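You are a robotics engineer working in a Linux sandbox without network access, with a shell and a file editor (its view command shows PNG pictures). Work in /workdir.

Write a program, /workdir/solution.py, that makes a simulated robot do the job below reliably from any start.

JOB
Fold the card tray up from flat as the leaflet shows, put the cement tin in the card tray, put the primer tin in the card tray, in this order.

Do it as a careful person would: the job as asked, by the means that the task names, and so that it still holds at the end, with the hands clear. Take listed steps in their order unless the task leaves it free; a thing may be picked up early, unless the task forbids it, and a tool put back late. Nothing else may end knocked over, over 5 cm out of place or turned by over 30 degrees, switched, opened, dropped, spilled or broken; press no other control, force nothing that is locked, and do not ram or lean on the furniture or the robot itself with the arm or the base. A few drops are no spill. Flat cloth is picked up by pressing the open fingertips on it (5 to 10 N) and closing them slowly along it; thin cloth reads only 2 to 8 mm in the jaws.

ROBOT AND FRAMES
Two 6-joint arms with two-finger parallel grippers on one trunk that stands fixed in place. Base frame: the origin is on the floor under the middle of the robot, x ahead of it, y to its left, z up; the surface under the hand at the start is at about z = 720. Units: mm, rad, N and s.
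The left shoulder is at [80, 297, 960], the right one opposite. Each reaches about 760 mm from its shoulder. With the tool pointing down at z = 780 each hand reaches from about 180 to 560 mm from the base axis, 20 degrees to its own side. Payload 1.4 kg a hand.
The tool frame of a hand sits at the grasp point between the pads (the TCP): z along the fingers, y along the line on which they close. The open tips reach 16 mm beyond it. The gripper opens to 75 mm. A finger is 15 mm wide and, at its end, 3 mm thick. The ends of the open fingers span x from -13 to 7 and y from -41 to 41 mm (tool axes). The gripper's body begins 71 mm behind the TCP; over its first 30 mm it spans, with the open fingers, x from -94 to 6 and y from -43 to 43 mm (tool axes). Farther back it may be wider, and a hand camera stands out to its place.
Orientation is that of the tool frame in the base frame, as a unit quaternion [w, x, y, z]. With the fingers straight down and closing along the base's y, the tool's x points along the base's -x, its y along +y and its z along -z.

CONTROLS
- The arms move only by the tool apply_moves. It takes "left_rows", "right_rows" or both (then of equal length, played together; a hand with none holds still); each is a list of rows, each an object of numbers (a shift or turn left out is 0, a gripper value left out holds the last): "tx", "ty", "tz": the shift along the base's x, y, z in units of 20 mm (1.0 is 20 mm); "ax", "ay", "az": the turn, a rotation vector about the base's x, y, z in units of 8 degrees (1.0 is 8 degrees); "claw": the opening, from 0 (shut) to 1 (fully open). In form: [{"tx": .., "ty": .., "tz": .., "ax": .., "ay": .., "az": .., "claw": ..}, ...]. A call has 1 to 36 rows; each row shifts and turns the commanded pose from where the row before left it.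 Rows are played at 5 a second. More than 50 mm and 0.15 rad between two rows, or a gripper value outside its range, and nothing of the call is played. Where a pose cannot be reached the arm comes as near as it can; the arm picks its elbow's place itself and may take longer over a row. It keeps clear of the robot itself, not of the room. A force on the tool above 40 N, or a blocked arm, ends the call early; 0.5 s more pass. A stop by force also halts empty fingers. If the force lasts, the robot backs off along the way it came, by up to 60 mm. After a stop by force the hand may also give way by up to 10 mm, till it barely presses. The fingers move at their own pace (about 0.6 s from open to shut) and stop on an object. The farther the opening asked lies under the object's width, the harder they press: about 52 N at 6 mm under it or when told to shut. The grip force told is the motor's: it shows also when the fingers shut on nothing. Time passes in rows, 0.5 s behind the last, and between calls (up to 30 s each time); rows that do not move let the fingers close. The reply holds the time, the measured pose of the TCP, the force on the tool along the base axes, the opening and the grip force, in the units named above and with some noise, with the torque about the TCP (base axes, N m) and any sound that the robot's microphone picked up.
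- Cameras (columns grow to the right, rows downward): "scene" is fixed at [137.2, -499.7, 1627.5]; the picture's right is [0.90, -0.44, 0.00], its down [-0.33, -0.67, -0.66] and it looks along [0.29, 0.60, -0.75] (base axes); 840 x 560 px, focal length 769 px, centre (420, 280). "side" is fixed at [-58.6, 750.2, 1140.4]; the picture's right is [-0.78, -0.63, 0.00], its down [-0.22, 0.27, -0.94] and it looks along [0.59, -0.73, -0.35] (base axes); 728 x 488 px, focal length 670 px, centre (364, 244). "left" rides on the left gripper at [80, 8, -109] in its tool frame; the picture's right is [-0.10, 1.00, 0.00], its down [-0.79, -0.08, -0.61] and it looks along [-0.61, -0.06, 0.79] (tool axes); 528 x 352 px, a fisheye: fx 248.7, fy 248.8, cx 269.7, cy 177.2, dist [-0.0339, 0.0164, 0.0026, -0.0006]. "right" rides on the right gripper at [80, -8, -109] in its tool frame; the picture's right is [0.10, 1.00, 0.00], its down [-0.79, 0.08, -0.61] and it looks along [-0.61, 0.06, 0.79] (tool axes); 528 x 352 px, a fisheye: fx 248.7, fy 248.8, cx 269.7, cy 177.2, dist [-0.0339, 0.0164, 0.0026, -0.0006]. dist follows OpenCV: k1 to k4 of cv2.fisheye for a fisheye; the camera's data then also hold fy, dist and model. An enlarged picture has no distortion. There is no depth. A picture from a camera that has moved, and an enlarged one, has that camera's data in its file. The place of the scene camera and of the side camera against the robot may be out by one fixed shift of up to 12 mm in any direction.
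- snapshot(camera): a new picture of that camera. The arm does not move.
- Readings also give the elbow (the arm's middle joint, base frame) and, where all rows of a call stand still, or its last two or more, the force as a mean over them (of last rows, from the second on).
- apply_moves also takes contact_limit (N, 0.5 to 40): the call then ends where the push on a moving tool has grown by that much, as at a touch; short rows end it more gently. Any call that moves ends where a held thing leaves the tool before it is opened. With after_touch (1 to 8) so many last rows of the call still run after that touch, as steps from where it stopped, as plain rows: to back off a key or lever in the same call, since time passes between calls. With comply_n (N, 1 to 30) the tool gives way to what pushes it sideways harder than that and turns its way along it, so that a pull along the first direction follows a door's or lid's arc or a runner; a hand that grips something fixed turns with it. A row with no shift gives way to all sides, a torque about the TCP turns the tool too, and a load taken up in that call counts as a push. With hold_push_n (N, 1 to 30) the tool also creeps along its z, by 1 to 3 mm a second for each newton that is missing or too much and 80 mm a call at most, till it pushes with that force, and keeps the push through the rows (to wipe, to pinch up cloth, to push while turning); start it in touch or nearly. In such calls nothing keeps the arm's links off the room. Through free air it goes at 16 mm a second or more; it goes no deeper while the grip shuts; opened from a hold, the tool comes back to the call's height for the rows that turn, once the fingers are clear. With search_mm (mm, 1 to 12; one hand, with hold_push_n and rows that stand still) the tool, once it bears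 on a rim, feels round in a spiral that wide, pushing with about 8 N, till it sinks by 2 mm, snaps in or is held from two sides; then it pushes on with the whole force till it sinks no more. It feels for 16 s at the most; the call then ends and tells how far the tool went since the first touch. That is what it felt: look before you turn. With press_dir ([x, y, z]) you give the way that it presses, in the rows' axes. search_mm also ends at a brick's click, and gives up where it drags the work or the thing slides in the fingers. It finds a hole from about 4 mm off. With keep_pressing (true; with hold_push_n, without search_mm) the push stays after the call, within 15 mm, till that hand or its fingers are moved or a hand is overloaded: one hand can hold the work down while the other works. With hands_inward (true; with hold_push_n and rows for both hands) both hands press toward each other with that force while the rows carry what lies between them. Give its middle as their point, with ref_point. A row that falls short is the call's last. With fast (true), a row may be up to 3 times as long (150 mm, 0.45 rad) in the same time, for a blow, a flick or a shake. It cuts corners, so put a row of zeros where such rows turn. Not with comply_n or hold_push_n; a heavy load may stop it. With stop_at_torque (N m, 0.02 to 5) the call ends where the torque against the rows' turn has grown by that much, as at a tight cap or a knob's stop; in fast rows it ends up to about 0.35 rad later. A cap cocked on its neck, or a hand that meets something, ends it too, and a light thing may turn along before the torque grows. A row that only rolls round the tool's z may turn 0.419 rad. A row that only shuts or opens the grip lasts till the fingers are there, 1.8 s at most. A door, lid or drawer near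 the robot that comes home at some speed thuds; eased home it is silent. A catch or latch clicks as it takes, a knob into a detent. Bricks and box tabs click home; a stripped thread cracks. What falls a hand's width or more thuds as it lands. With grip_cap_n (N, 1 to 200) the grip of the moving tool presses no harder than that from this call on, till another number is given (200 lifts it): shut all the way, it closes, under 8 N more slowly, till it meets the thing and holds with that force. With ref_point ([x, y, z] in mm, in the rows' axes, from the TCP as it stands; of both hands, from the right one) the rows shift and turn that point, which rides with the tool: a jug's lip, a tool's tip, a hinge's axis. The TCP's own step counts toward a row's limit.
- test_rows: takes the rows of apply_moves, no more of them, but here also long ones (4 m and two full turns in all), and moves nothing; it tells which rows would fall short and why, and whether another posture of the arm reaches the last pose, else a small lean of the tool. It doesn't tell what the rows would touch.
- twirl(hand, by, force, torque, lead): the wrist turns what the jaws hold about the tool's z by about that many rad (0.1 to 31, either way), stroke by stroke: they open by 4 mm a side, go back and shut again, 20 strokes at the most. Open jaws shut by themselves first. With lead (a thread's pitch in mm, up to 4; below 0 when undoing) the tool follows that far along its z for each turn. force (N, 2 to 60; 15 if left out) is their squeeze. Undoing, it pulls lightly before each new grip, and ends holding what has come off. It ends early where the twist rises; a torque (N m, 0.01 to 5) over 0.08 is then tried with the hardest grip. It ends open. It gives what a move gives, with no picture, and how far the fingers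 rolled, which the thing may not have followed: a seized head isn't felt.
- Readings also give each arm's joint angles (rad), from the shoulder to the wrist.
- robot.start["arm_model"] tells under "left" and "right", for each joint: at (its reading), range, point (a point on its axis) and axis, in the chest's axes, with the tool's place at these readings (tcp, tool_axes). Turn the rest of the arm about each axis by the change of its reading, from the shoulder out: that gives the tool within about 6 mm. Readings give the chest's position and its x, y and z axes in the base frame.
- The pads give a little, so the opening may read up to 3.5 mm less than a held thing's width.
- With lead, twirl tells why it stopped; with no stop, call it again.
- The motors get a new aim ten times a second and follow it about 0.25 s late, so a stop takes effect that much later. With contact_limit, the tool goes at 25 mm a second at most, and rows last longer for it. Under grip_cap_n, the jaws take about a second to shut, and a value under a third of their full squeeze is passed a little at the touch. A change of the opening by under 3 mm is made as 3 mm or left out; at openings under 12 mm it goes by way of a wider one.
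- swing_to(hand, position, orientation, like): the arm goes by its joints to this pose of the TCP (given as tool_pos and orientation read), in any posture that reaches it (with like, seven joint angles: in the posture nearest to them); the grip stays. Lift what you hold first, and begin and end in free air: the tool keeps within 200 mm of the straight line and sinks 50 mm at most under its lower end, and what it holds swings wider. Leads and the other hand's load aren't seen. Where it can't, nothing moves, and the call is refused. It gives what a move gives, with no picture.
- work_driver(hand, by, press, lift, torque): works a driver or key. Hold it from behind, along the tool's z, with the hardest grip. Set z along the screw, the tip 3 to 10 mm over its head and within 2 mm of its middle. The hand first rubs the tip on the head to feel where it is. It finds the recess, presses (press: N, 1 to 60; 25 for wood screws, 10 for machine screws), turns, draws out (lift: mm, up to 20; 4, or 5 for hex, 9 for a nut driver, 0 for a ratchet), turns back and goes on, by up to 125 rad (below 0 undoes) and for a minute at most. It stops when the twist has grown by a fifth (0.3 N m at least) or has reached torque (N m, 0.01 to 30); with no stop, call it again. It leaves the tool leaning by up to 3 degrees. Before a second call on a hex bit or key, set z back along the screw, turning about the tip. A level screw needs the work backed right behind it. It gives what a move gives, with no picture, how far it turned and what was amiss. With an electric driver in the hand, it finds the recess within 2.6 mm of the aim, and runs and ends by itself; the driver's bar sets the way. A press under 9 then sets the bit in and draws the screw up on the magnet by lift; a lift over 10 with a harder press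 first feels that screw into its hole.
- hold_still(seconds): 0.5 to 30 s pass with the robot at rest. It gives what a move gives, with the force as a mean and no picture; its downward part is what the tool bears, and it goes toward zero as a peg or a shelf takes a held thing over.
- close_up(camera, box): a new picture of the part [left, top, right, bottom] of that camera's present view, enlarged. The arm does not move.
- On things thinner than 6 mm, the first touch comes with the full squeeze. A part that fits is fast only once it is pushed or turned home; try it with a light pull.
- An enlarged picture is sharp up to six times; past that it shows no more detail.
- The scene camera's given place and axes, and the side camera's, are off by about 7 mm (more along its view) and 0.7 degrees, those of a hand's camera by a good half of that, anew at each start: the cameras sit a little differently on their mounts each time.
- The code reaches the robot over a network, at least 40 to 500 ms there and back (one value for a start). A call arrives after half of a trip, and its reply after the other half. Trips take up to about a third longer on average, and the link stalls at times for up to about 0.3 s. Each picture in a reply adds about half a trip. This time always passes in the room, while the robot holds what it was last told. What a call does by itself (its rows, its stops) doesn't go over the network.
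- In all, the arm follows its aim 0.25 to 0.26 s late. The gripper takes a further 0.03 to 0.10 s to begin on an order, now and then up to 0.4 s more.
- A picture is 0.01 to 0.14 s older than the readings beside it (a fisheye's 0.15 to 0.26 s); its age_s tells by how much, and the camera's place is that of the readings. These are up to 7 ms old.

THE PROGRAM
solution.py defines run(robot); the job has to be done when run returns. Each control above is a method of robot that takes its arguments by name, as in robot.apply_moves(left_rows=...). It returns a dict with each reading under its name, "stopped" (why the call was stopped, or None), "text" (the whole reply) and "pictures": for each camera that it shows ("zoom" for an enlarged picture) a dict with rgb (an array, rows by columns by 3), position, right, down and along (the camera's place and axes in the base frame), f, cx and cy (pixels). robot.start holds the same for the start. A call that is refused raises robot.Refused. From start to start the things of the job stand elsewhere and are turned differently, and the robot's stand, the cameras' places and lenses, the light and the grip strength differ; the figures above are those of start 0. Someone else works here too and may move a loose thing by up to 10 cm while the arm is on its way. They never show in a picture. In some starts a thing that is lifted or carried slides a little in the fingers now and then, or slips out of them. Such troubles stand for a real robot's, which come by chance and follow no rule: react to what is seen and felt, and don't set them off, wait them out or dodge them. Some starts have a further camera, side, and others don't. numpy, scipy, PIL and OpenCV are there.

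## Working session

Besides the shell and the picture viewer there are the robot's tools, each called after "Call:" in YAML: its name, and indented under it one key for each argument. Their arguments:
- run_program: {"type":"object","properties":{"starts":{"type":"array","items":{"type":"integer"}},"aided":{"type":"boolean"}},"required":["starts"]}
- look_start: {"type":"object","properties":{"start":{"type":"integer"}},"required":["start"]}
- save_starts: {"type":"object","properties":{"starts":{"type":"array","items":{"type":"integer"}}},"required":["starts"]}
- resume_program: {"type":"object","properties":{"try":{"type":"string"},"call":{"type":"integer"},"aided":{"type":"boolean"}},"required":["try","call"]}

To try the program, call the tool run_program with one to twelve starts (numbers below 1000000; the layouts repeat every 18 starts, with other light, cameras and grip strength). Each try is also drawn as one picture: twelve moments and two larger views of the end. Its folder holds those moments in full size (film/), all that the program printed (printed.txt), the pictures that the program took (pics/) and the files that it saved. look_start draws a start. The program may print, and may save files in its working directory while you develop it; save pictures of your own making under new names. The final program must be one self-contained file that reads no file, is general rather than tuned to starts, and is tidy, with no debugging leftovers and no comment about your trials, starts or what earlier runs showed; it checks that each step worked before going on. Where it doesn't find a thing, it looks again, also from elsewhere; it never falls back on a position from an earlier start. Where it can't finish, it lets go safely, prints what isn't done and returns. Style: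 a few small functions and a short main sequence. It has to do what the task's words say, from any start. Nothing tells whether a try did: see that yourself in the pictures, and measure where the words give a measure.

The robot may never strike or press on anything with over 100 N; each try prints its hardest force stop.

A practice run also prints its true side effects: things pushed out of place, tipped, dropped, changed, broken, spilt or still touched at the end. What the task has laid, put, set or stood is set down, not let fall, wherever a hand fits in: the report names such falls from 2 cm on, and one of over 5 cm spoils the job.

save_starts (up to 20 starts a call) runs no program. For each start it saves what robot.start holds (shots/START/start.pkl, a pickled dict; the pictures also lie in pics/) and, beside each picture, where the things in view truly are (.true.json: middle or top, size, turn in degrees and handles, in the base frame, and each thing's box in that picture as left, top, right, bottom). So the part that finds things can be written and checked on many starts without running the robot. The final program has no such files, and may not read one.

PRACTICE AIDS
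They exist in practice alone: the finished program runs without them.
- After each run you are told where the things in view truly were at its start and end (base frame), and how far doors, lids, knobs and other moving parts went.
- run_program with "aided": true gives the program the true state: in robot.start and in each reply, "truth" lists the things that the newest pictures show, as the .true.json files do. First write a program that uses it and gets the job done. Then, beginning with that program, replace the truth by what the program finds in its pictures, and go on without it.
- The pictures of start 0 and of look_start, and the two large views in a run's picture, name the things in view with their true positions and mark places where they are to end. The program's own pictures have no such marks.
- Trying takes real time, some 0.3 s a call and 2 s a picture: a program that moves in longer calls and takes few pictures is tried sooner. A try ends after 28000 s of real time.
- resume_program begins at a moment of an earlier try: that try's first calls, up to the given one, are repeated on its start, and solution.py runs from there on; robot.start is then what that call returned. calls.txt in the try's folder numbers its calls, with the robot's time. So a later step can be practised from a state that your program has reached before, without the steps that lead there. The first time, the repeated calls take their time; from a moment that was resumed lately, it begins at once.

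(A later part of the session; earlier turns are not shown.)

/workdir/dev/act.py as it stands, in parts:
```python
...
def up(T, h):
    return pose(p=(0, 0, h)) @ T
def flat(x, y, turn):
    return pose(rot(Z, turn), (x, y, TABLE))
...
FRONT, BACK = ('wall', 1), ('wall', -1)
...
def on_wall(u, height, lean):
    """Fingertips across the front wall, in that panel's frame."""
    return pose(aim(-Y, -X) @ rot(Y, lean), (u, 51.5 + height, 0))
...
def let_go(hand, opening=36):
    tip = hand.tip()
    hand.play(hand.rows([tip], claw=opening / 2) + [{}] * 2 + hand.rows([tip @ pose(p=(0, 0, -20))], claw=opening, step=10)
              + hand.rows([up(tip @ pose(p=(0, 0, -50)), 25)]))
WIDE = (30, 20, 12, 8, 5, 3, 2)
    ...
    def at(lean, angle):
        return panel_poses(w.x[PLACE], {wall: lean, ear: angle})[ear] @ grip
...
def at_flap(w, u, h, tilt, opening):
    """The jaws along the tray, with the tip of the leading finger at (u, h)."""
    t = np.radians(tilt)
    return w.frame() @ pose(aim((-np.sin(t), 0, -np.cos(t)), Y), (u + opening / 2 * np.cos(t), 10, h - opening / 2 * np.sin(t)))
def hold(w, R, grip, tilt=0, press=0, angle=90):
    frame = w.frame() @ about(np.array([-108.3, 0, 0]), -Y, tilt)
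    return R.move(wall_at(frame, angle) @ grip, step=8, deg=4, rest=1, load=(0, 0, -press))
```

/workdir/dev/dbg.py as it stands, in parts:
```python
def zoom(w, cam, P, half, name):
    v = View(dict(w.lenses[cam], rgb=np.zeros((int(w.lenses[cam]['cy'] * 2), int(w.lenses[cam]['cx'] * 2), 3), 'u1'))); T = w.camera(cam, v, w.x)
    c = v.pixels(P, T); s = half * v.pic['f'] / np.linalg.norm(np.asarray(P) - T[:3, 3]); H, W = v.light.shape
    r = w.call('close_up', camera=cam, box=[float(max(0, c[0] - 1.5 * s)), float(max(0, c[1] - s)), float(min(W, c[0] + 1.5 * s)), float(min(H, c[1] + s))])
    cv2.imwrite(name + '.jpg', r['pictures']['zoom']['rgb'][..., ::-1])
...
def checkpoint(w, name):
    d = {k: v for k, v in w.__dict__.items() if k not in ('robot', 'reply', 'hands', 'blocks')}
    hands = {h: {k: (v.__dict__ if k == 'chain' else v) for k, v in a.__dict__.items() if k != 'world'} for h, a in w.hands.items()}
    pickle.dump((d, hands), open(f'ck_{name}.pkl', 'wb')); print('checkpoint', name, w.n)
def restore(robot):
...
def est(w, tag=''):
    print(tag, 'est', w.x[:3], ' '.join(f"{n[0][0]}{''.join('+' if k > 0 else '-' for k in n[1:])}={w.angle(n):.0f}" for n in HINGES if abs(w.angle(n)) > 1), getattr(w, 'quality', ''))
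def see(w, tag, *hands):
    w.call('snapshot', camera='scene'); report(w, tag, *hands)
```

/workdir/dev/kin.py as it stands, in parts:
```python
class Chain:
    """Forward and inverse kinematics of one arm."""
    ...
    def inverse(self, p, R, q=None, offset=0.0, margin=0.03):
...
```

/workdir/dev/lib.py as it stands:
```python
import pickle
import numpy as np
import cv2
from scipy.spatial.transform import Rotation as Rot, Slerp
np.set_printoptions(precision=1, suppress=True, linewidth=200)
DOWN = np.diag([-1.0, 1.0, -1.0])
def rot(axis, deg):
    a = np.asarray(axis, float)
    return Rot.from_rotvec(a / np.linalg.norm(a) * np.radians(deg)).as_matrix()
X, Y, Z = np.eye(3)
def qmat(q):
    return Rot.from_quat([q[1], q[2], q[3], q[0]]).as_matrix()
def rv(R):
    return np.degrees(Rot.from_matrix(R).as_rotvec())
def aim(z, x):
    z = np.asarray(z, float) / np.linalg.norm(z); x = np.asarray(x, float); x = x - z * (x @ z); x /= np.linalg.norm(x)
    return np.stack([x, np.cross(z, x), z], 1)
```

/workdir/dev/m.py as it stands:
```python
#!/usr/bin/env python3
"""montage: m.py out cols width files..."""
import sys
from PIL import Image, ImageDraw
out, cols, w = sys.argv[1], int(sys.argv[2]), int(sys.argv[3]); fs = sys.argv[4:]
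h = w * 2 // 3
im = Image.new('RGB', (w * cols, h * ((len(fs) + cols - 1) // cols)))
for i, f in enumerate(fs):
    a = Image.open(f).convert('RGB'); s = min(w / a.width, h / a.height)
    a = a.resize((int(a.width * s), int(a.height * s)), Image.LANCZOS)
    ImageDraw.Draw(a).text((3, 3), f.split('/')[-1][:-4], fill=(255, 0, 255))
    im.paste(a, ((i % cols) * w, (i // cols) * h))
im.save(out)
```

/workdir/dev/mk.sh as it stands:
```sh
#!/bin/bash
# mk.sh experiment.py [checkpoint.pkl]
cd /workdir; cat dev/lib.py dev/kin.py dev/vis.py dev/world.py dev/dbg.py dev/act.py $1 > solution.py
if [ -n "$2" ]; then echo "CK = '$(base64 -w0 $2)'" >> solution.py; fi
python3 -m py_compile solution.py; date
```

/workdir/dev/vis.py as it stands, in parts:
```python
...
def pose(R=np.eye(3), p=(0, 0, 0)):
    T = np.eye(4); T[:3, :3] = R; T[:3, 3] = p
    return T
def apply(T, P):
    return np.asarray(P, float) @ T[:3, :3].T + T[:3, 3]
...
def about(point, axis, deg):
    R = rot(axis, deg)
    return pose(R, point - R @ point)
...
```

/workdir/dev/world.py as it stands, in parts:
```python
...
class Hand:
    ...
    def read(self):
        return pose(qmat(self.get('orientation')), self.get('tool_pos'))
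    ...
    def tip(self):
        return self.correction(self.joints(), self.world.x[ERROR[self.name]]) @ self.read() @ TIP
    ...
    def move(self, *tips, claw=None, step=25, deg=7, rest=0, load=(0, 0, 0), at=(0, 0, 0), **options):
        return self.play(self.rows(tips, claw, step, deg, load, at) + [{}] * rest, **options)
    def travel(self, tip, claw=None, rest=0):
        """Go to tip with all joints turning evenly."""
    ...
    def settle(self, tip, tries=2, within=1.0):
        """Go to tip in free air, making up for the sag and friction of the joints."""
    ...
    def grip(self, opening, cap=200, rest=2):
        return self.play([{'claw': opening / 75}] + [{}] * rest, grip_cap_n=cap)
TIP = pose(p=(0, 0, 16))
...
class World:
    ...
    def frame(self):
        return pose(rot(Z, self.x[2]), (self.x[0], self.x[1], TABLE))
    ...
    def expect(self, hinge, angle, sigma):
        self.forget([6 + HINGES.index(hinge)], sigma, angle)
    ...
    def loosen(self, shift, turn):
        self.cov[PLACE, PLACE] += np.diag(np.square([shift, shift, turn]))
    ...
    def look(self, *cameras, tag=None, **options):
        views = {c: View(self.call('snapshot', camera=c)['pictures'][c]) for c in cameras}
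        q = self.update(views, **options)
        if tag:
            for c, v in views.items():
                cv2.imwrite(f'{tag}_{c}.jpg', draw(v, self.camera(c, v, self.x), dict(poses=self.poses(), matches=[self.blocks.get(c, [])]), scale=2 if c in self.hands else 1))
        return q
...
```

View /workdir/start0/pics/000_scene.png

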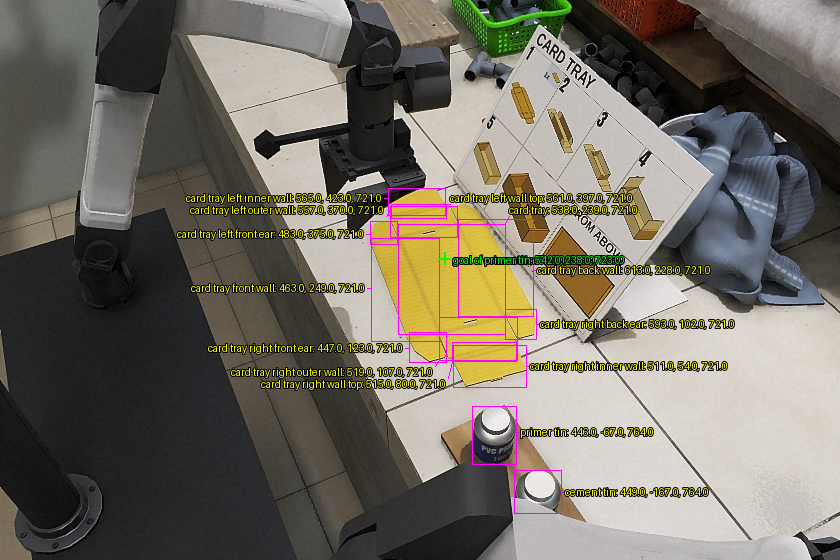

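```bash
cd /workdir; python3 dev/m.py dev/t.png 2 700 runs/028_start17/z*.jpg; cat dev/e16.py; cat runs/029_start17/printed.txt; tail -5 runs/028_start17/calls.txt | cut -c1-200
```

```text
def run(robot):
    w = restore(robot); L, R = w.hands['left'], w.hands['right']
    bias = np.zeros(3)
    for u, h, tilt, o, fu, fh in ((168, 45, 50, 10, -1, 1), (150, 64, 50, 25, -1.5, 0.7), (122, 76, 50, 38, -2, 0), (90, 72, 50, 38, -3.5, -1),
                                  (77, 58, 33, 38, -3.5, -2.5), (70, 36, 15, 42, -4, -4), (76, 16, 0, 36, -3, -6)):
        goal = at_flap(w, u, h, tilt, o)
        L.move(pose(p=bias) @ goal, claw=o, step=8, deg=5, rest=1, load=w.frame()[:3, :3] @ (fu, 0, fh))
        miss = goal[:3, 3] - L.tip()[:3, 3]; bias += 0.7 * miss
    see(w, 'down', L); checkpoint(w, 'down')
    P = apply(w.frame(), (100, 0, 30))
    zoom(w, 'right', P, 60, 'z0')
    for k in range(4):
        L.move(at_flap(w, 100, 14, 0, 10), claw=0, step=5, rest=5, grip_cap_n=70, load=(0, 0, -15)); see(w, 'closed', L)
        if k == 0: zoom(w, 'right', P, 60, 'z1'); zoom(w, 'side', P, 70, 'z2'); zoom(w, 'left', P, 60, 'z3')
        L.move(at_flap(w, 98, 14, 0, 16), claw=18, step=5, rest=3, load=(0, 0, -15)); see(w, 'eased', L)
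closed 21.3 [411 225 721] 106.0 t0 bw=90 fw=73 lbe=78 lfe=80 rbe=89 rfe=89 riw=115 row=89 rwt=44
eased [411 225 721] 106.0 t0 bw=90 fw=74 lbe=78 lfe=80 rbe=89 rfe=89 riw=115 row=89 rwt=42 | l [96.3  9.2 13.5] z[ -0.  -1. -57.] F[-4.  0.  3.] o23.4
closed 16.1 [411 225 721] 106.0 t0 bw=90 fw=75 lbe=78 lfe=80 rbe=89 rfe=89 riw=119 row=90 rwt=47
closed 12.0 [411 225 721] 106.0 t0 bw=90 fw=76 lbe=78 lfe=80 rbe=90 rfe=89 riw=123 row=90 rwt=50
closed 9.4 [411 225 722] 106.0 t0 bw=90 fw=77 lbe=78 lfe=80 rbe=90 rfe=90 riw=124 row=90 rwt=53
eased [411 225 721] 106.0 t0 bw=90 fw=78 lbe=78 lfe=80 rbe=89 rfe=89 riw=116 row=89 rwt=44 | l [97.5  9.8 11.5] z[ -0.  -1. -57.] F[ 1. -0.  2.] o22.1
closed 8.6 [411 225 722] 106.0 t0 bw=90 fw=78 lbe=78 lfe=80 rbe=89 rfe=90 riw=123 row=90 rwt=55
closed 8.6 [411 225 722] 106.0 t0 bw=90 fw=79 lbe=78 lfe=80 rbe=89 rfe=89 riw=122 row=90 rwt=56
closed 8.6 [411 225 722] 106.0 t0 bw=90 fw=79 lbe=78 lfe=80 rbe=89 rfe=89 riw=122 row=90 rwt=57
eased [411 225 721] 106.0 t0 bw=90 fw=79 lbe=78 lfe=80 rbe=89 rfe=89 riw=114 row=89 rwt=50 | l [99.9 11.1  8.3] z[  0.  -1. -57.] F[-1. -0.  0.] o21.6
closed 8.3 [411 225 722] 106.0 t0 bw=90 fw=79 lbe=78 lfe=80 rbe=89 rfe=89 riw=122 row=90 rwt=57
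closed 8.6 [411 225 722] 106.0 t0 bw=90 fw=79 lbe=78 lfe=80 rbe=89 rfe=89 riw=121 row=90 rwt=57
closed 8.6 [411 225 722] 106.0 t0 bw=90 fw=79 lbe=78 lfe=80 rbe=89 rfe=89 riw=121 row=90 rwt=57
eased [411 225 721] 106.0 t0 bw=90 fw=79 lbe=78 lfe=80 rbe=89 rfe=89 riw=113 row=89 rwt=51 | l [99.1 12.3  8.3] z[  0.  -0. -57.] F[ 0. -0.  0.] o21.6
153 285.6 s snapshot
154 287.5 s apply_moves
155 287.6 s snapshot
156 289.0 s apply_moves
157 289.1 s snapshot
```

View /workdir/dev/t.png

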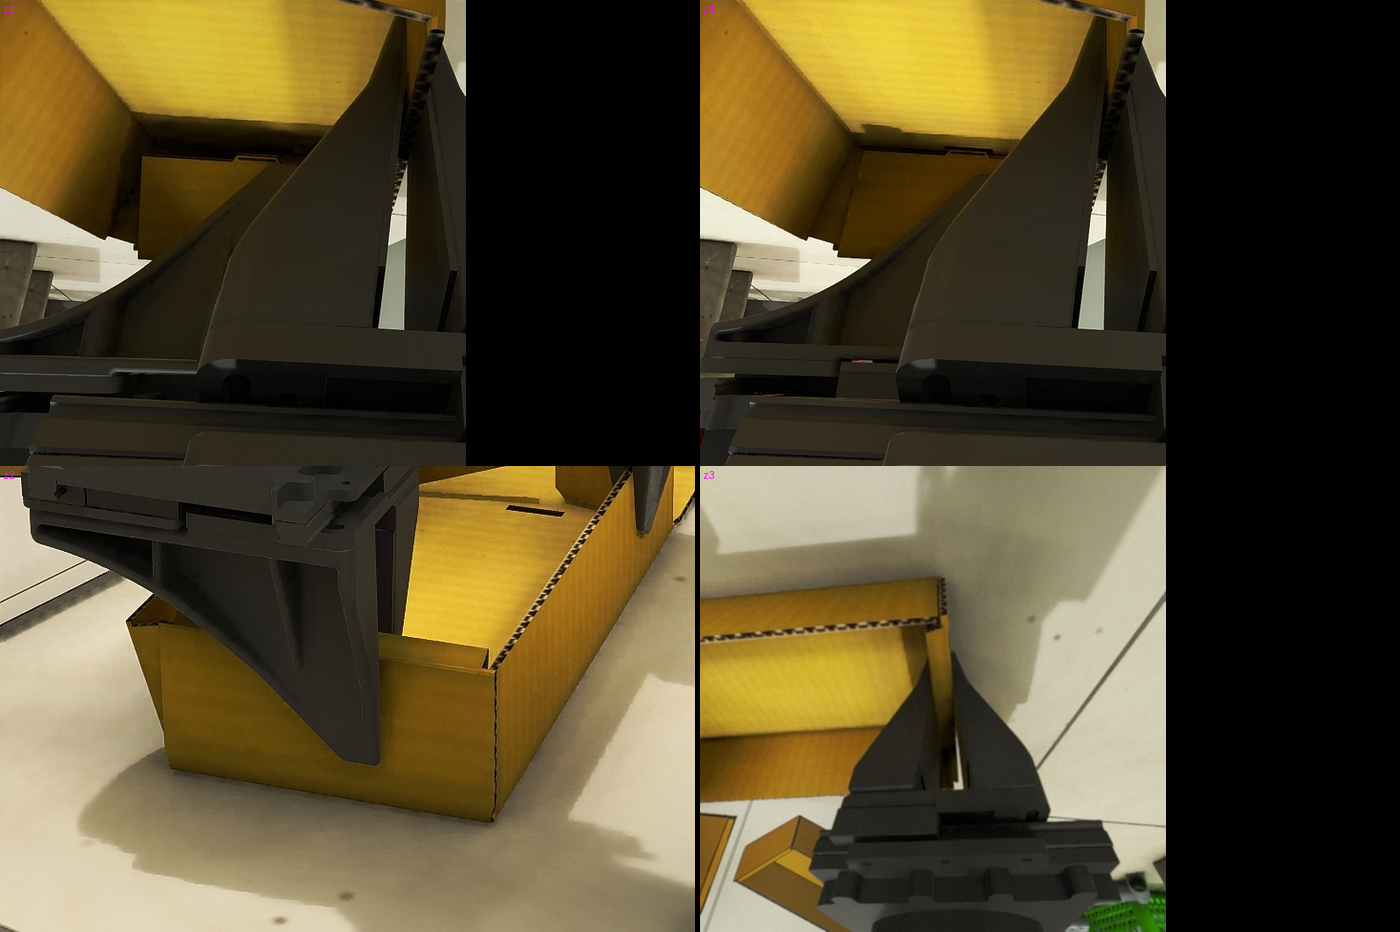

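```bash
cd /workdir
cat > dev/e18.py <<'EOF'
SWEEP = ((168, 45, 50, 10, -1, 1), (150, 64, 50, 25, -1.5, 0.7), (122, 76, 50, 38, -2, 0), (90, 72, 50, 38, -3.5, -1), (77, 58, 33, 38, -3.5, -2.5), (70, 36, 15, 42, -4, -4), (76, 16, 0, 36, -3, -4))
def sweep(w, L, stations, bias):
    for u, h, tilt, o, fu, fh in stations:
        goal = at_flap(w, u, h, tilt, o)
        L.move(pose(p=bias) @ goal, claw=o, step=8, deg=5, rest=1, load=w.frame()[:3, :3] @ (fu, 0, fh))
        miss = goal[:3, 3] - L.tip()[:3, 3]; bias += 0.7 * miss
        see(w, f'{u},{h} miss {miss @ w.frame()[:3, :3]}')
RIDGE = np.array([-24, 0, -23.0])
def on_ears(w, h, u=-110):
    t = np.radians(50)
    return w.frame() @ pose(aim((np.sin(t), 0, -np.cos(t)), Z), (u, 0, h)) @ pose(p=-RIDGE)
def run(robot):
    w = restore(robot); L, R = w.hands['left'], w.hands['right']
    sweep(w, L, SWEEP[:5], np.zeros(3))
    L.move(at_flap(w, 100, 74, 50, 38), at_flap(w, 135, 76, 50, 38), at_flap(w, 175, 70, 50, 25), step=12, rest=1); see(w, 'eased', L)
    hold(w, R, on_wall(-50, 17, -30), 0, 0, 76); let_go(R)
    R.move(up(R.tip(), 50))
    R.travel(on_ears(w, 130), claw=75, rest=2)
    w.expect(FRONT, 70, 6); w.expect(('outer', 1), 48, 8); w.expect(('top', 1), 28, 10); w.expect(('inner', 1), 3, 8); w.loosen(3, 2)
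    R.move(on_ears(w, 80), rest=2); w.look('right', tag='V0', reaches=WIDE); est(w); see(w, 'over', R); checkpoint(w, 'over')
    R.settle(on_ears(w, 56), tries=1)
    R.move(on_ears(w, 49), load=(0, 0, -4), at=RIDGE, step=5, rest=1); see(w, 'touch', R)
    R.move(on_ears(w, 49), load=(0, 0, -16), at=RIDGE, step=8, rest=1); see(w, 'press', R)
    for o, h in ((60, 47), (45, 44), (30, 40)):
        R.move(on_ears(w, h), load=(0, 0, -16), at=RIDGE, claw=o, step=2, rest=2); see(w, f'o{o}', R)
    zoom(w, 'scene', apply(w.frame(), (-100, 0, 30)), 90, 'z0'); zoom(w, 'side', apply(w.frame(), (0, 0, 30)), 130, 'z1'); checkpoint(w, 'V')
EOF
dev/mk.sh dev/e18.py runs/027_start17/ck_under.pkl
```

```text
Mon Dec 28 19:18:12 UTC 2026
```

Call:
resume_program:
  try: "027_start17"
  call: 129
  aided: true

```text
start 17: the program crashed; ended at 279 s after 15 calls; force stops 0; side effects: none; picture: runs/030_start17/film.png
truly, at the start (base frame, mm): card tray middle [421.0, 262.0, 721.0], turned -91.0 degrees; cement tin middle [475.0, -132.0, 764.0], turned 69.0 degrees; card tray inside top [425.0, 262.0, 723.0], turned -91.0 degrees; primer tin middle [382.0, -96.0, 764.0], turned 69.0 degrees; blue t-shirt middle [463.0, -406.0, 765.0], its own corners (two of the hem, then the upper outer ends) [[563.0, -450.0, 722.0], [530.0, -431.0, 721.0], [560.0, -366.0, 750.0], [560.0, -381.0, 724.0]], the middle of its top edge [405.0, -384.0, 798.0], 12% lying open; card tray front wall middle [345.0, 263.0, 721.0], turned to -0.0 degrees (shut 90.0, open 0.0); card tray right front ear middle [345.0, 136.0, 721.0], turned to 0.0 degrees (shut 90.0, open 0.0); card tray right outer wall middle [419.0, 129.0, 721.0], turned to 0.0 degrees (shut 90.0, open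 0.0); card tray right wall top middle [418.0, 102.0, 721.0], turned to -0.0 degrees (shut 90.0, open 0.0); card tray left front ear middle [349.0, 390.0, 721.0], turned to 0.0 degrees (shut 90.0, open 0.0); card tray right inner wall middle [418.0, 75.0, 721.0], turned to -0.0 degrees (shut 90.0, open 0.0); card tray back wall middle [497.0, 260.0, 721.0], turned to -0.0 degrees (shut 90.0, open 0.0); card tray right back ear middle [493.0, 133.0, 721.0], turned to 0.0 degrees (shut 90.0, open 0.0); card tray left outer wall middle [423.0, 394.0, 721.0], turned to 0.0 degrees (shut 90.0, open 0.0); card tray left wall top middle [424.0, 421.0, 721.0], turned to -0.0 degrees (shut 90.0, open 0.0); card tray left back ear middle [497.0, 387.0, 721.0], turned to 0.0 degrees (shut 90.0, open 0.0)
truly, at the end (base frame, mm): card tray middle [413.0, 227.0, 721.0], turned 106.0 degrees; cement tin middle [475.0, -132.0, 764.0], turned 69.0 degrees; card tray inside top [409.0, 225.0, 723.0], turned 106.0 degrees; primer tin middle [382.0, -96.0, 764.0], turned 69.0 degrees; card tray right inner wall middle [373.0, 367.0, 787.0], turned to 1.5 degrees (shut 90.0, open 0.0); card tray right wall top middle [374.0, 362.0, 761.0], turned to 28.5 degrees (shut 90.0, open 0.0); card tray right outer wall middle [379.0, 346.0, 740.0], turned to 48.3 degrees (shut 90.0, open 0.0); card tray right back ear middle [344.0, 320.0, 751.0], turned to 80.6 degrees (shut 90.0, open 0.0); card tray right front ear middle [419.0, 343.0, 750.0], turned to 76.3 degrees (shut 90.0, open 0.0); card tray left back ear middle [403.0, 110.0, 751.0], turned to 78.8 degrees (shut 90.0, open 0.0); card tray back wall middle [354.0, 210.0, 743.0], turned to 65.4 degrees (shut 90.0, open 0.0); card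 tray left front ear middle [479.0, 132.0, 750.0], turned to 80.1 degrees (shut 90.0, open 0.0); card tray left outer wall middle [449.0, 99.0, 722.0], turned to 1.0 degrees (shut 90.0, open 0.0); card tray left wall top middle [457.0, 73.0, 722.0], turned to 0.0 degrees (shut 90.0, open 0.0); card tray left inner wall middle [464.0, 47.0, 723.0], turned to 0.0 degrees (shut 90.0, open 0.0); card tray front wall middle [469.0, 243.0, 745.0], turned to 72.6 degrees (shut 90.0, open 0.0)
truly, parts that move: card tray front wall turns from 90 (shut) to 0 (open) degrees: -0 at the start, -0 to 74.9 on the way, 72.6 at the end; card tray right front ear turns from 90 (shut) to 0 (open) degrees: 0 at the start, 0 to 98.5 on the way, 76.3 at the end; card tray right outer wall turns from 90 (shut) to 0 (open) degrees: 0 at the start, 0 to 90.6 on the way, 48.3 at the end; card tray right wall top turns from 90 (shut) to 0 (open) degrees: -0 at the start, -0 to 59.8 on the way, 28.5 at the end; card tray left front ear turns from 90 (shut) to 0 (open) degrees: 0 at the start, 0 to 80.1 on the way, 80.1 at the end; card tray right inner wall turns from 90 (shut) to 0 (open) degrees: -0 at the start, -0 to 13.4 on the way, 1.5 at the end; card tray back wall turns from 90 (shut) to 0 (open) degrees: -0 at the start, -0 to 90.4 on the way, 65.4 at the end; card tray right back ear turns from 90 (shut) to 0 (open) degrees: 0 at the start, 0 to 90.3 on the way, 80.6 at the end
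168,45 miss [-0.3  0.6  1.8] [411 225 721] 106.0 t0 bw=90 fw=74 lbe=78 lfe=80 rbe=83 rfe=76 riw=10 row=30
150,64 miss [ 0.6  0.  -0.8] [411 225 722] 106.0 t0 bw=90 fw=74 lbe=78 lfe=80 rbe=86 rfe=76 riw=5 row=54
122,76 miss [ 1.1 -1.5 -2.3] [411 225 721] 106.0 t0 bw=90 fw=72 lbe=78 lfe=80 rbe=88 rfe=84 riw=5 row=77 rwt=6
90,72 miss [-0.3 -1.1 -0.7] [411 225 721] 106.0 t0 bw=90 fw=72 lbe=78 lfe=80 rbe=90 rfe=92 riw=11 row=90 rwt=27
77,58 miss [ 1.7  0.1 -2.4] [411 225 721] 106.0 t0 bw=90 fw=72 lbe=78 lfe=80 rbe=90 rfe=98 riw=13 row=90 rwt=59
eased [411 225 721] 106.0 t0 bw=90 fw=72 lbe=78 lfe=80 rbe=86 rfe=76 row=48 rwt=28 | l [182.4   9.6  63.4] z[-44.  -1. -37.] F[-3. -4.  1.] o37.7
Traceback (most recent call last):
  File "solution.py", line 639, in run
    R.travel(on_ears(w, 130), claw=75, rest=2)
    ~~~~~~~~^^^^^^^^^^^^^^^^^^^^^^^^^^^^^^^^^^
  File "solution.py", line 334, in travel
    raise Trouble(f'the {self.name} hand cannot reach {tip[:3, 3].round()}')
<run_path>.Trouble: the right hand cannot reach [435. 156. 854.]
```

```bash
cd /workdir; cat > dev/off.py <<'EOF'
import sys; sys.path.insert(0,'/workdir')
src=''.join(open(f'/workdir/dev/{n}.py').read() for n in ('lib','kin','vis','world','dbg','act'))
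exec(src)
start=pickle.load(open('/workdir/shots/17/start.pkl','rb'))
CH={h:Chain(start,h) for h in ('left','right')}
def ik(h,tip,q0=None):
    c=CH[h]; T=tip@np.linalg.inv(TIP); best=None
    seeds=[q0] if q0 is not None else []
    for q6 in (0,1.5,-1.5):
        q=c.at.copy(); q[5]=q6; seeds.append(q)
    for q in seeds:
        r=c.inverse(T[:3,3],T[:3,:3],q,0,-1.0)
        if r is not None:
            m=np.degrees(np.minimum(r-c.limits[:,0],c.limits[:,1]-r))
            if best is None or m.min()>best[1].min(): best=(r,m)
    return best
EOF
cat > dev/t_v.py <<'EOF'
exec(open('/workdir/dev/off.py').read())
print(np.degrees(CH['right'].limits).T, CH['right'].points, CH['right'].axes, CH['right'].tcp)
RIDGE = np.array([-24, 0, -23.0])
for x,y,turn in ((411,225,106),(400,290,90),(400,290,75),(400,290,60),(400,240,90),(450,200,90),(400,340,60)):
  for t in (40,50):
    t_=np.radians(t)
    out=[]
    for h in (130,45):
      b=ik('right',flat(x,y,turn)@pose(aim((np.sin(t_),0,-np.cos(t_)),Z),(-110,0,h))@pose(p=-RIDGE))
      out.append(None if b is None else (np.degrees(b[0]).round(),round(b[1].min())))
    print(x,y,turn,t,out)
EOF
python3 dev/t_v.py
```

```text
[[-148.  -88.    2.  -88.    2. -118.]
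 [ 173.  118.  175.   88.  178.  118.]] [[  59.9 -300.1  919.1]
 [  78.4 -307.7  960. ]
 [ 185.2 -351.5 1197.4]
 [ 417.4 -446.8 1172.5]
 [ 454.8 -462.1 1099. ]
 [ 418.5 -447.6 1063.2]] [[ 0.   0.   1. ]
 [ 0.4  0.9  0. ]
 [ 0.4  0.9  0. ]
 [ 0.4  0.9  0. ]
 [-0.9  0.4 -0. ]
 [ 0.  -0.  -1. ]] [ 375.5 -449.3  931.8]
411 225 106 40 [(array([ 36.,  60.,  57.,  46.,  53., 116.]), 2), (array([ 36.,  69.,  60.,  34.,  53., 116.]), 2)]
411 225 106 50 [(array([ 35.,  59.,  65.,  35.,  43., 118.]), 0), (array([ 35.,  69.,  66.,  24.,  43., 118.]), 0)]
400 290 90 40 [(array([ 47.,  52.,  76.,  21.,  64., 144.]), -26), (array([ 47.,  62.,  77.,   9.,  64., 144.]), -26)]
400 290 90 50 [(array([ 45.,  50.,  86.,   4.,  57., 148.]), -30), (array([ 45.,  62.,  85.,  -8.,  57., 148.]), -30)]
400 290 75 40 [(array([ 53.,  44.,  91.,   7.,  76., 163.]), -45), (array([ 53.,  56.,  92.,  -6.,  76., 163.]), -45)]
400 290 75 50 [(array([ 52.,  44., 101., -12.,  73., 165.]), -47), (array([ 52.,  57.,  99., -24.,  73., 165.]), -47)]
400 290 60 40 [None, None]
400 290 60 50 [None, None]
400 240 90 40 [(array([ 43.,  45.,  89.,  17.,  62., 140.]), -22), (array([ 43.,  56.,  90.,   4.,  62., 140.]), -22)]
400 240 90 50 [(array([ 41.,  44.,  97.,   1.,  55., 143.]), -25), (array([ 41.,  57.,  96., -12.,  55., 143.]), -25)]
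450 200 90 40 [(array([ 35.,  48.,  81.,  25.,  58., 132.]), -14), (array([ 35.,  59.,  83.,  12.,  58., 132.]), -14)]
450 200 90 50 [(array([ 33.,  48.,  90.,  10.,  50., 135.]), -17), (array([ 33.,  60.,  89.,  -2.,  50., 135.]), -17)]
400 340 60 40 [None, None]
400 340 60 50 [None, None]
```

```bash
cd /workdir; cat > dev/t_v.py <<'EOF'
exec(open('/workdir/dev/off.py').read())
RIDGE = np.array([-24, 0, -23.0])
class W: pass
def show(b): return None if b is None else (np.degrees(b[0]).round().astype(int).tolist(),round(b[1].min()))
for x,y,turn in ((390,270,100),(415,270,100),(420,270,110),(390,240,100),(420,300,110),(350,270,100)):
    F=flat(x,y,turn); w=W(); w.frame=lambda:F
    print(x,y,turn)
    for t in (30,40,45):
        t_=np.radians(t)
        print('  clamp',t,[show(ik('right',F@pose(aim((0,-np.sin(t_),-np.cos(t_)),-Z),(-105,-10,h)))) for h in (90,10)])
    t_=np.radians(50)
    print('  V bars',[show(ik('left',F@pose(aim((-np.sin(t_),0,-np.cos(t_)),Z),(110,0,h))@pose(p=-RIDGE))) for h in (110,45)])
    print('  V tips',[show(ik('left',F@pose(aim(-Z,s*X),(110,0,45)))) for s in (1,-1)])
    print('  sweep',[show(ik('left',at_flap(w,*a))) for a in ((222,12,50,0),(100,14,0,10))])
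EOF
python3 dev/t_v.py
```

```text
390 270 100
  clamp 30 [([56, 74, 25, 60, 111, 42], 23), ([56, 76, 38, 44, 111, 42], 36)]
  clamp 40 [([59, 60, 55, 36, 119, 41], 52), ([59, 67, 60, 24, 119, 41], 51)]
  clamp 45 [([60, 57, 64, 27, 123, 40], 55), ([60, 65, 67, 15, 123, 40], 53)]
  V bars [([-36, 44, 102, 62, 47, 52], 26), ([-36, 54, 101, 53, 47, 52], 35)]
  V tips [([-6, 27, 121, 32, 90, -86], 32), ([-22, 28, 119, 33, 90, 78], 40)]
  sweep [([-48, 74, 60, 82, 53, -50], 6), ([-13, 37, 113, 30, 90, -3], 58)]
415 270 100
  clamp 30 [None, None]
  clamp 40 [([56, 64, 47, 39, 118, 39], 45), ([56, 71, 52, 27, 118, 39], 47)]
  clamp 45 [([58, 60, 58, 28, 121, 38], 56), ([58, 68, 61, 17, 121, 38], 50)]
  V bars [([-34, 47, 96, 64, 46, 55], 24), ([-34, 57, 95, 54, 46, 55], 34)]
  V tips [([-6, 31, 114, 35, 90, -86], 32), ([-20, 32, 113, 36, 90, 80], 38)]
  sweep [([-46, 78, 50, 86, 51, -48], 2), ([-12, 41, 105, 34, 90, -2], 54)]
420 270 110
  clamp 30 [None, None]
  clamp 40 [([54, 66, 45, 34, 111, 27], 43), ([54, 73, 50, 23, 111, 27], 45)]
  clamp 45 [([55, 61, 58, 22, 114, 26], 56), ([55, 69, 60, 11, 114, 26], 49)]
  V bars [([-36, 39, 110, 49, 43, 66], 39), ([-36, 50, 110, 39, 43, 66], 41)]
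  V tips [([-5, 30, 116, 34, 90, -75], 43), ([-20, 28, 119, 33, 90, 90], 28)]
  sweep [([-50, 65, 77, 68, 49, -42], 20), ([-13, 39, 109, 32, 90, 7], 56)]
390 240 100
  clamp 30 [([55, 60, 51, 46, 111, 40], 42), ([55, 66, 57, 34, 111, 40], 52)]
  clamp 40 [([57, 52, 69, 28, 118, 39], 60), ([57, 61, 73, 16, 118, 39], 57)]
  clamp 45 [([58, 50, 76, 20, 122, 38], 56), ([58, 59, 79, 8, 122, 38], 56)]
  V bars [([-32, 40, 108, 56, 45, 58], 32), ([-32, 51, 108, 46, 45, 58], 42)]
  V tips [([-1, 26, 121, 32, 90, -81], 37), ([-17, 26, 122, 32, 90, 83], 35)]
  sweep [([-45, 68, 72, 74, 51, -48], 14), ([-8, 36, 114, 30, 90, 2], 58)]
420 300 110
  clamp 30 [None, None]
  clamp 40 [None, ([56, 88, 17, 40, 112, 29], 15)]
  clamp 45 [([56, 70, 38, 32, 115, 28], 36), ([56, 77, 43, 21, 115, 28], 41)]
  V bars [([-40, 43, 103, 56, 44, 61], 32), ([-40, 53, 102, 47, 44, 61], 41)]
  V tips [([-10, 30, 115, 35, 90, -80], 38), ([-25, 30, 116, 35, 90, 85], 33)]
  sweep [([-53, 71, 65, 77, 50, -45], 11), ([-17, 40, 107, 33, 90, 3], 55)]
350 270 100
  clamp 30 [([60, 62, 47, 51, 112, 46], 37), ([60, 68, 54, 38, 112, 46], 50)]
  clamp 40 [([63, 55, 65, 33, 121, 45], 55), ([63, 63, 69, 22, 121, 45], 55)]
  clamp 45 [([64, 52, 72, 25, 125, 44], 53), ([64, 61, 75, 14, 125, 44], 53)]
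  V bars [([-40, 40, 110, 61, 49, 48], 27), ([-40, 51, 109, 51, 49, 48], 37)]
  V tips [([-7, 20, 131, 29, 90, -87], 31), ([-25, 22, 129, 29, 90, 75], 43)]
  sweep [([-52, 68, 72, 78, 55, -54], 10), ([-15, 31, 124, 25, 90, -5], 51)]
```

```bash
cd /workdir
cat > dev/e19.py <<'EOF'
RIDGE = np.array([-24, 0, -23.0])
def on_ears(w, h, u=110):
    t = np.radians(50)
    return w.frame() @ pose(aim((-np.sin(t), 0, -np.cos(t)), Z), (u, 0, h)) @ pose(p=-RIDGE)
def at_end(w, u=-105, v=-10, h=10, tilt=0):
    t = np.radians(42)
    return w.frame() @ about(np.array([-108.3, 0, 0]), -Y, tilt) @ pose(aim((0, -np.sin(t), -np.cos(t)), -Z), (u, v, h))
def run(robot):
    w = restore(robot); L, R = w.hands['left'], w.hands['right']
    L.travel(on_ears(w, 110), claw=75, rest=1)
    L.move(on_ears(w, 75), rest=2); w.look('left', tag='V0'); est(w); see(w, 'over', L)
    L.settle(on_ears(w, 56), tries=1)
    L.move(on_ears(w, 49), load=(0, 0, -4), at=RIDGE, step=5, rest=1); see(w, 'touch', L)
    L.move(on_ears(w, 49), load=(0, 0, -16), at=RIDGE, step=8, rest=1); see(w, 'press', L)
    for o, h in ((60, 47), (45, 44), (30, 40)):
        L.move(on_ears(w, h), load=(0, 0, -16), at=RIDGE, claw=o, step=2, rest=2); see(w, f'o{o}', L)
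    zoom(w, 'scene', apply(w.frame(), (100, 0, 30)), 90, 'z0'); zoom(w, 'side', apply(w.frame(), (100, 0, 30)), 90, 'z1'); checkpoint(w, 'V')
EOF
dev/mk.sh dev/e19.py runs/026_start17/ck_ears.pkl
```

```text
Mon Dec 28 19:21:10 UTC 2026
```

Call:
resume_program:
  try: "026_start17"
  call: 109
  aided: true

```text
start 17: the program ran to its end; ended at 245 s after 18 calls; force stops 0; side effects: sales tray right front ear is still touched; sales tray right back ear is still touched; picture: runs/031_start17/film.png
truly, at the start (base frame, mm): card tray middle [421.0, 262.0, 721.0], turned -91.0 degrees; cement tin middle [475.0, -132.0, 764.0], turned 69.0 degrees; card tray inside top [425.0, 262.0, 723.0], turned -91.0 degrees; primer tin middle [382.0, -96.0, 764.0], turned 69.0 degrees; blue t-shirt middle [463.0, -406.0, 765.0], its own corners (two of the hem, then the upper outer ends) [[563.0, -450.0, 722.0], [530.0, -431.0, 721.0], [560.0, -366.0, 750.0], [560.0, -381.0, 724.0]], the middle of its top edge [405.0, -384.0, 798.0], 12% lying open; card tray front wall middle [345.0, 263.0, 721.0], turned to -0.0 degrees (shut 90.0, open 0.0); card tray right front ear middle [345.0, 136.0, 721.0], turned to 0.0 degrees (shut 90.0, open 0.0); card tray right outer wall middle [419.0, 129.0, 721.0], turned to 0.0 degrees (shut 90.0, open 0.0); card tray right wall top middle [418.0, 102.0, 721.0], turned to -0.0 degrees (shut 90.0, open 0.0); card tray left front ear middle [349.0, 390.0, 721.0], turned to 0.0 degrees (shut 90.0, open 0.0); card tray right inner wall middle [418.0, 75.0, 721.0], turned to -0.0 degrees (shut 90.0, open 0.0); card tray back wall middle [497.0, 260.0, 721.0], turned to -0.0 degrees (shut 90.0, open 0.0);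 card tray right back ear middle [493.0, 133.0, 721.0], turned to 0.0 degrees (shut 90.0, open 0.0); card tray left outer wall middle [423.0, 394.0, 721.0], turned to 0.0 degrees (shut 90.0, open 0.0); card tray left wall top middle [424.0, 421.0, 721.0], turned to -0.0 degrees (shut 90.0, open 0.0); card tray left back ear middle [497.0, 387.0, 721.0], turned to 0.0 degrees (shut 90.0, open 0.0)
truly, at the end (base frame, mm): card tray middle [404.0, 220.0, 722.0], turned 106.0 degrees; cement tin middle [475.0, -132.0, 764.0], turned 69.0 degrees; card tray inside top [400.0, 219.0, 723.0], turned 106.0 degrees; primer tin middle [382.0, -96.0, 764.0], turned 69.0 degrees; card tray right back ear middle [346.0, 316.0, 743.0], turned to 82.7 degrees (shut 90.0, open 0.0); card tray right front ear middle [405.0, 335.0, 747.0], turned to 76.1 degrees (shut 90.0, open 0.0); card tray right outer wall middle [367.0, 348.0, 722.0], turned to 0.9 degrees (shut 90.0, open 0.0); card tray right wall top middle [359.0, 374.0, 722.0], turned to 0.1 degrees (shut 90.0, open 0.0); card tray back wall middle [355.0, 206.0, 746.0], turned to 92.5 degrees (shut 90.0, open 0.0); card tray front wall middle [456.0, 235.0, 745.0], turned to 81.9 degrees (shut 90.0, open 0.0); card tray right inner wall middle [352.0, 399.0, 723.0], turned to 0.1 degrees (shut 90.0, open 0.0); blue t-shirt middle [463.0, -406.0, 765.0], its own corners (two of the hem, then the upper outer ends) [[563.0, -450.0, 722.0], [530.0, -431.0, 721.0], [560.0, -366.0, 750.0], [560.0, -381.0, 724.0]], the middle of its top edge [405.0, -384.0, 798.0], 12% lying open; card tray left back ear middle [406.0, 107.0, 743.0], turned to 78.8 degrees (shut 90.0, open 0.0); card tray left front ear middle [465.0, 125.0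, 747.0], turned to 80.2 degrees (shut 90.0, open 0.0); card tray left outer wall middle [440.0, 93.0, 722.0], turned to 0.2 degrees (shut 90.0, open 0.0); card tray left wall top middle [448.0, 67.0, 722.0], turned to 0.0 degrees (shut 90.0, open 0.0)
truly, parts that move: card tray front wall turns from 90 (shut) to 0 (open) degrees: -0 at the start, -0 to 81.9 on the way, 81.9 at the end; card tray right front ear turns from 90 (shut) to 0 (open) degrees: 0 at the start, 0 to 76.7 on the way, 76.1 at the end; card tray right outer wall turns from 90 (shut) to 0 (open) degrees: 0 at the start, 0 to 0.9 on the way, 0.9 at the end; card tray right wall top turns from 90 (shut) to 0 (open) degrees: -0 at the start, -0 to 0.1 on the way, 0.1 at the end; card tray left front ear turns from 90 (shut) to 0 (open) degrees: 0 at the start, 0 to 80.2 on the way, 80.2 at the end; card tray right inner wall turns from 90 (shut) to 0 (open) degrees: -0 at the start, -0 to 0.1 on the way, 0.1 at the end; card tray back wall turns from 90 (shut) to 0 (open) degrees: -0 at the start, -0 to 92.5 on the way, 92.5 at the end; card tray right back ear turns from 90 (shut) to 0 (open) degrees: 0 at the start, 0 to 84 on the way, 82.7 at the end
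 est [408.8 226.5 106. ] w+=68 w-=76 e++=83 e+-=79 e-+=80 e--=83 {'left': (107, 215)}
over [404 220 721] 106.0 t0 bw=65 fw=75 lbe=78 lfe=80 rbe=80 rfe=76 | l [78.6 -5.4 79.8] z[-43.  -1. -37.] F[1. 0. 0.] o74.6
touch [404 220 721] 106.0 t0 bw=65 fw=75 lbe=78 lfe=80 rbe=83 rfe=76 | l [75.9  2.2 51.4] z[-44.   1. -37.] F[-3. -1.  7.] o74.6
press [404 220 722] 106.0 t0 bw=65 fw=75 lbe=78 lfe=80 rbe=83 rfe=76 | l [78.5  2.3 49.4] z[-43.   1. -37.] F[-0.  0. 17.] o74.4
o60 [404 220 722] 106.0 t0 bw=72 fw=76 lbe=78 lfe=80 rbe=83 rfe=76 | l [78.5  3.8 47.8] z[-44.   1. -37.] F[ 0. -1. 18.] o60.1
o45 [404 220 722] 106.0 t0 bw=82 fw=76 lbe=78 lfe=80 rbe=84 rfe=76 | l [77.6  3.1 45.6] z[-44.   1. -37.] F[ 0.  0. 17.] o44.5
o30 [404 220 722] 106.0 t0 bw=92 fw=81 lbe=78 lfe=80 rbe=82 rfe=76 | l [78.2  3.  40.9] z[-44.   1. -37.] F[-1.  0. 17.] o28.6
checkpoint V 127
```

```bash
cd /workdir; python3 dev/m.py dev/t.png 3 600 runs/031_start17/z*.jpg runs/031_start17/V0_left.jpg
```

```text
(no output)
```

View /workdir/dev/t.png

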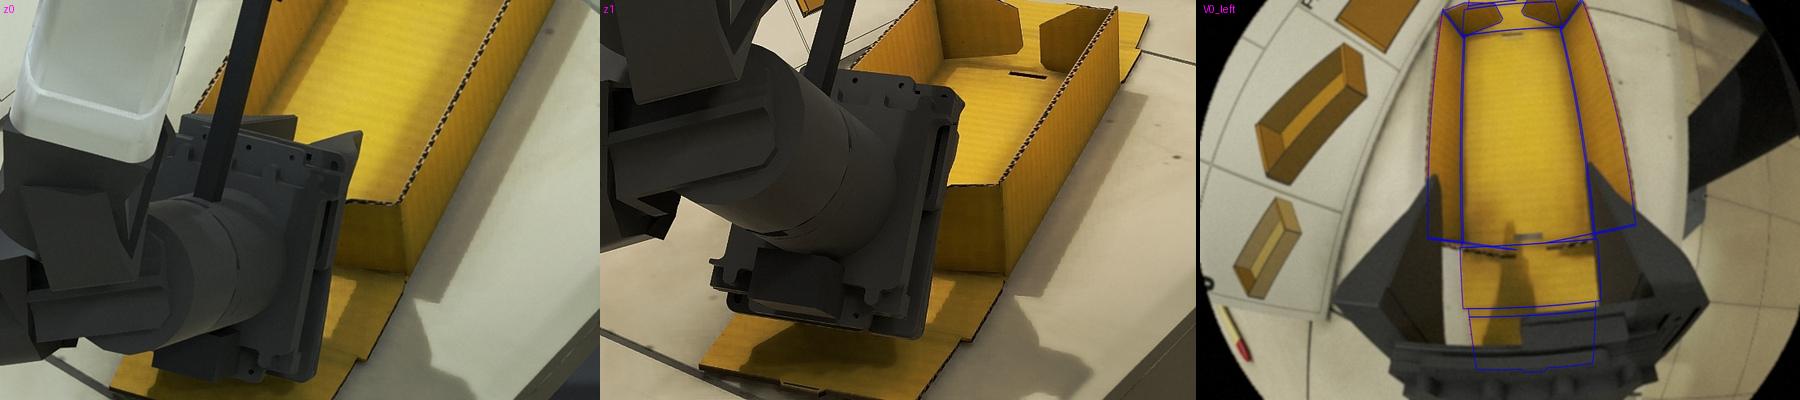

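```bash
cd /workdir; sed -n '1,7p' dev/e19.py >> dev/act.py; sed -n '1,7p' dev/e18.py >> dev/act.py; tail -16 dev/act.py | cut -c1-100
cat > dev/e20.py <<'EOF'
def run(robot):
    w = restore(robot); L, R = w.hands['left'], w.hands['right']
    for o, h in ((22, 37), (15, 35)):
        L.move(on_ears(w, h), load=(0, 0, -20), at=RIDGE, claw=o, step=2, rest=2); see(w, f'o{o}', L)
    w.expect(FRONT, 91, 3); w.expect(BACK, 91, 3); w.loosen(2, 1)
    R.travel(at_end(w, h=100), claw=45, rest=2); w.look('right', tag='R0', reaches=WIDE); est(w)
    R.move(at_end(w, h=60), rest=2); w.look('right', tag='R1'); est(w)
    R.move(at_end(w, -107, h=22), step=12); R.settle(at_end(w, -106), tries=1); R.grip(0, 60); see(w, 'clamped', R)
    zoom(w, 'right', apply(w.frame(), (-100, 0, 20)), 70, 'z0'); zoom(w, 'scene', apply(w.frame(), (-100, 0, 30)), 90, 'z1')
    L.move(on_ears(w, 38), on_ears(w, 90), rest=1); see(w, 'left off', R); checkpoint(w, 'clamped')
    zoom(w, 'left', apply(w.frame(), (-100, 0, 20)), 70, 'z2')
EOF
dev/mk.sh dev/e20.py runs/031_start17/ck_V.pkl
```

```text
    frame = w.frame() @ about(np.array([-108.3, 0, 0]), -Y, tilt)
    return R.move(wall_at(frame, angle) @ grip, step=8, deg=4, rest=1, load=(0, 0, -press))
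RIDGE = np.array([-24, 0, -23.0])
def on_ears(w, h, u=110):
    t = np.radians(50)
    return w.frame() @ pose(aim((-np.sin(t), 0, -np.cos(t)), Z), (u, 0, h)) @ pose(p=-RIDGE)
def at_end(w, u=-105, v=-10, h=10, tilt=0):
    t = np.radians(42)
    return w.frame() @ about(np.array([-108.3, 0, 0]), -Y, tilt) @ pose(aim((0, -np.sin(t), -np.cos(
SWEEP = ((168, 45, 50, 10, -1, 1), (150, 64, 50, 25, -1.5, 0.7), (122, 76, 50, 38, -2, 0), (90, 72, 
def sweep(w, L, stations, bias):
    for u, h, tilt, o, fu, fh in stations:
        goal = at_flap(w, u, h, tilt, o)
        L.move(pose(p=bias) @ goal, claw=o, step=8, deg=5, rest=1, load=w.frame()[:3, :3] @ (fu, 0, 
        miss = goal[:3, 3] - L.tip()[:3, 3]; bias += 0.7 * miss
        see(w, f'{u},{h} miss {miss @ w.frame()[:3, :3]}')
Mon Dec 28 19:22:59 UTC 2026
```

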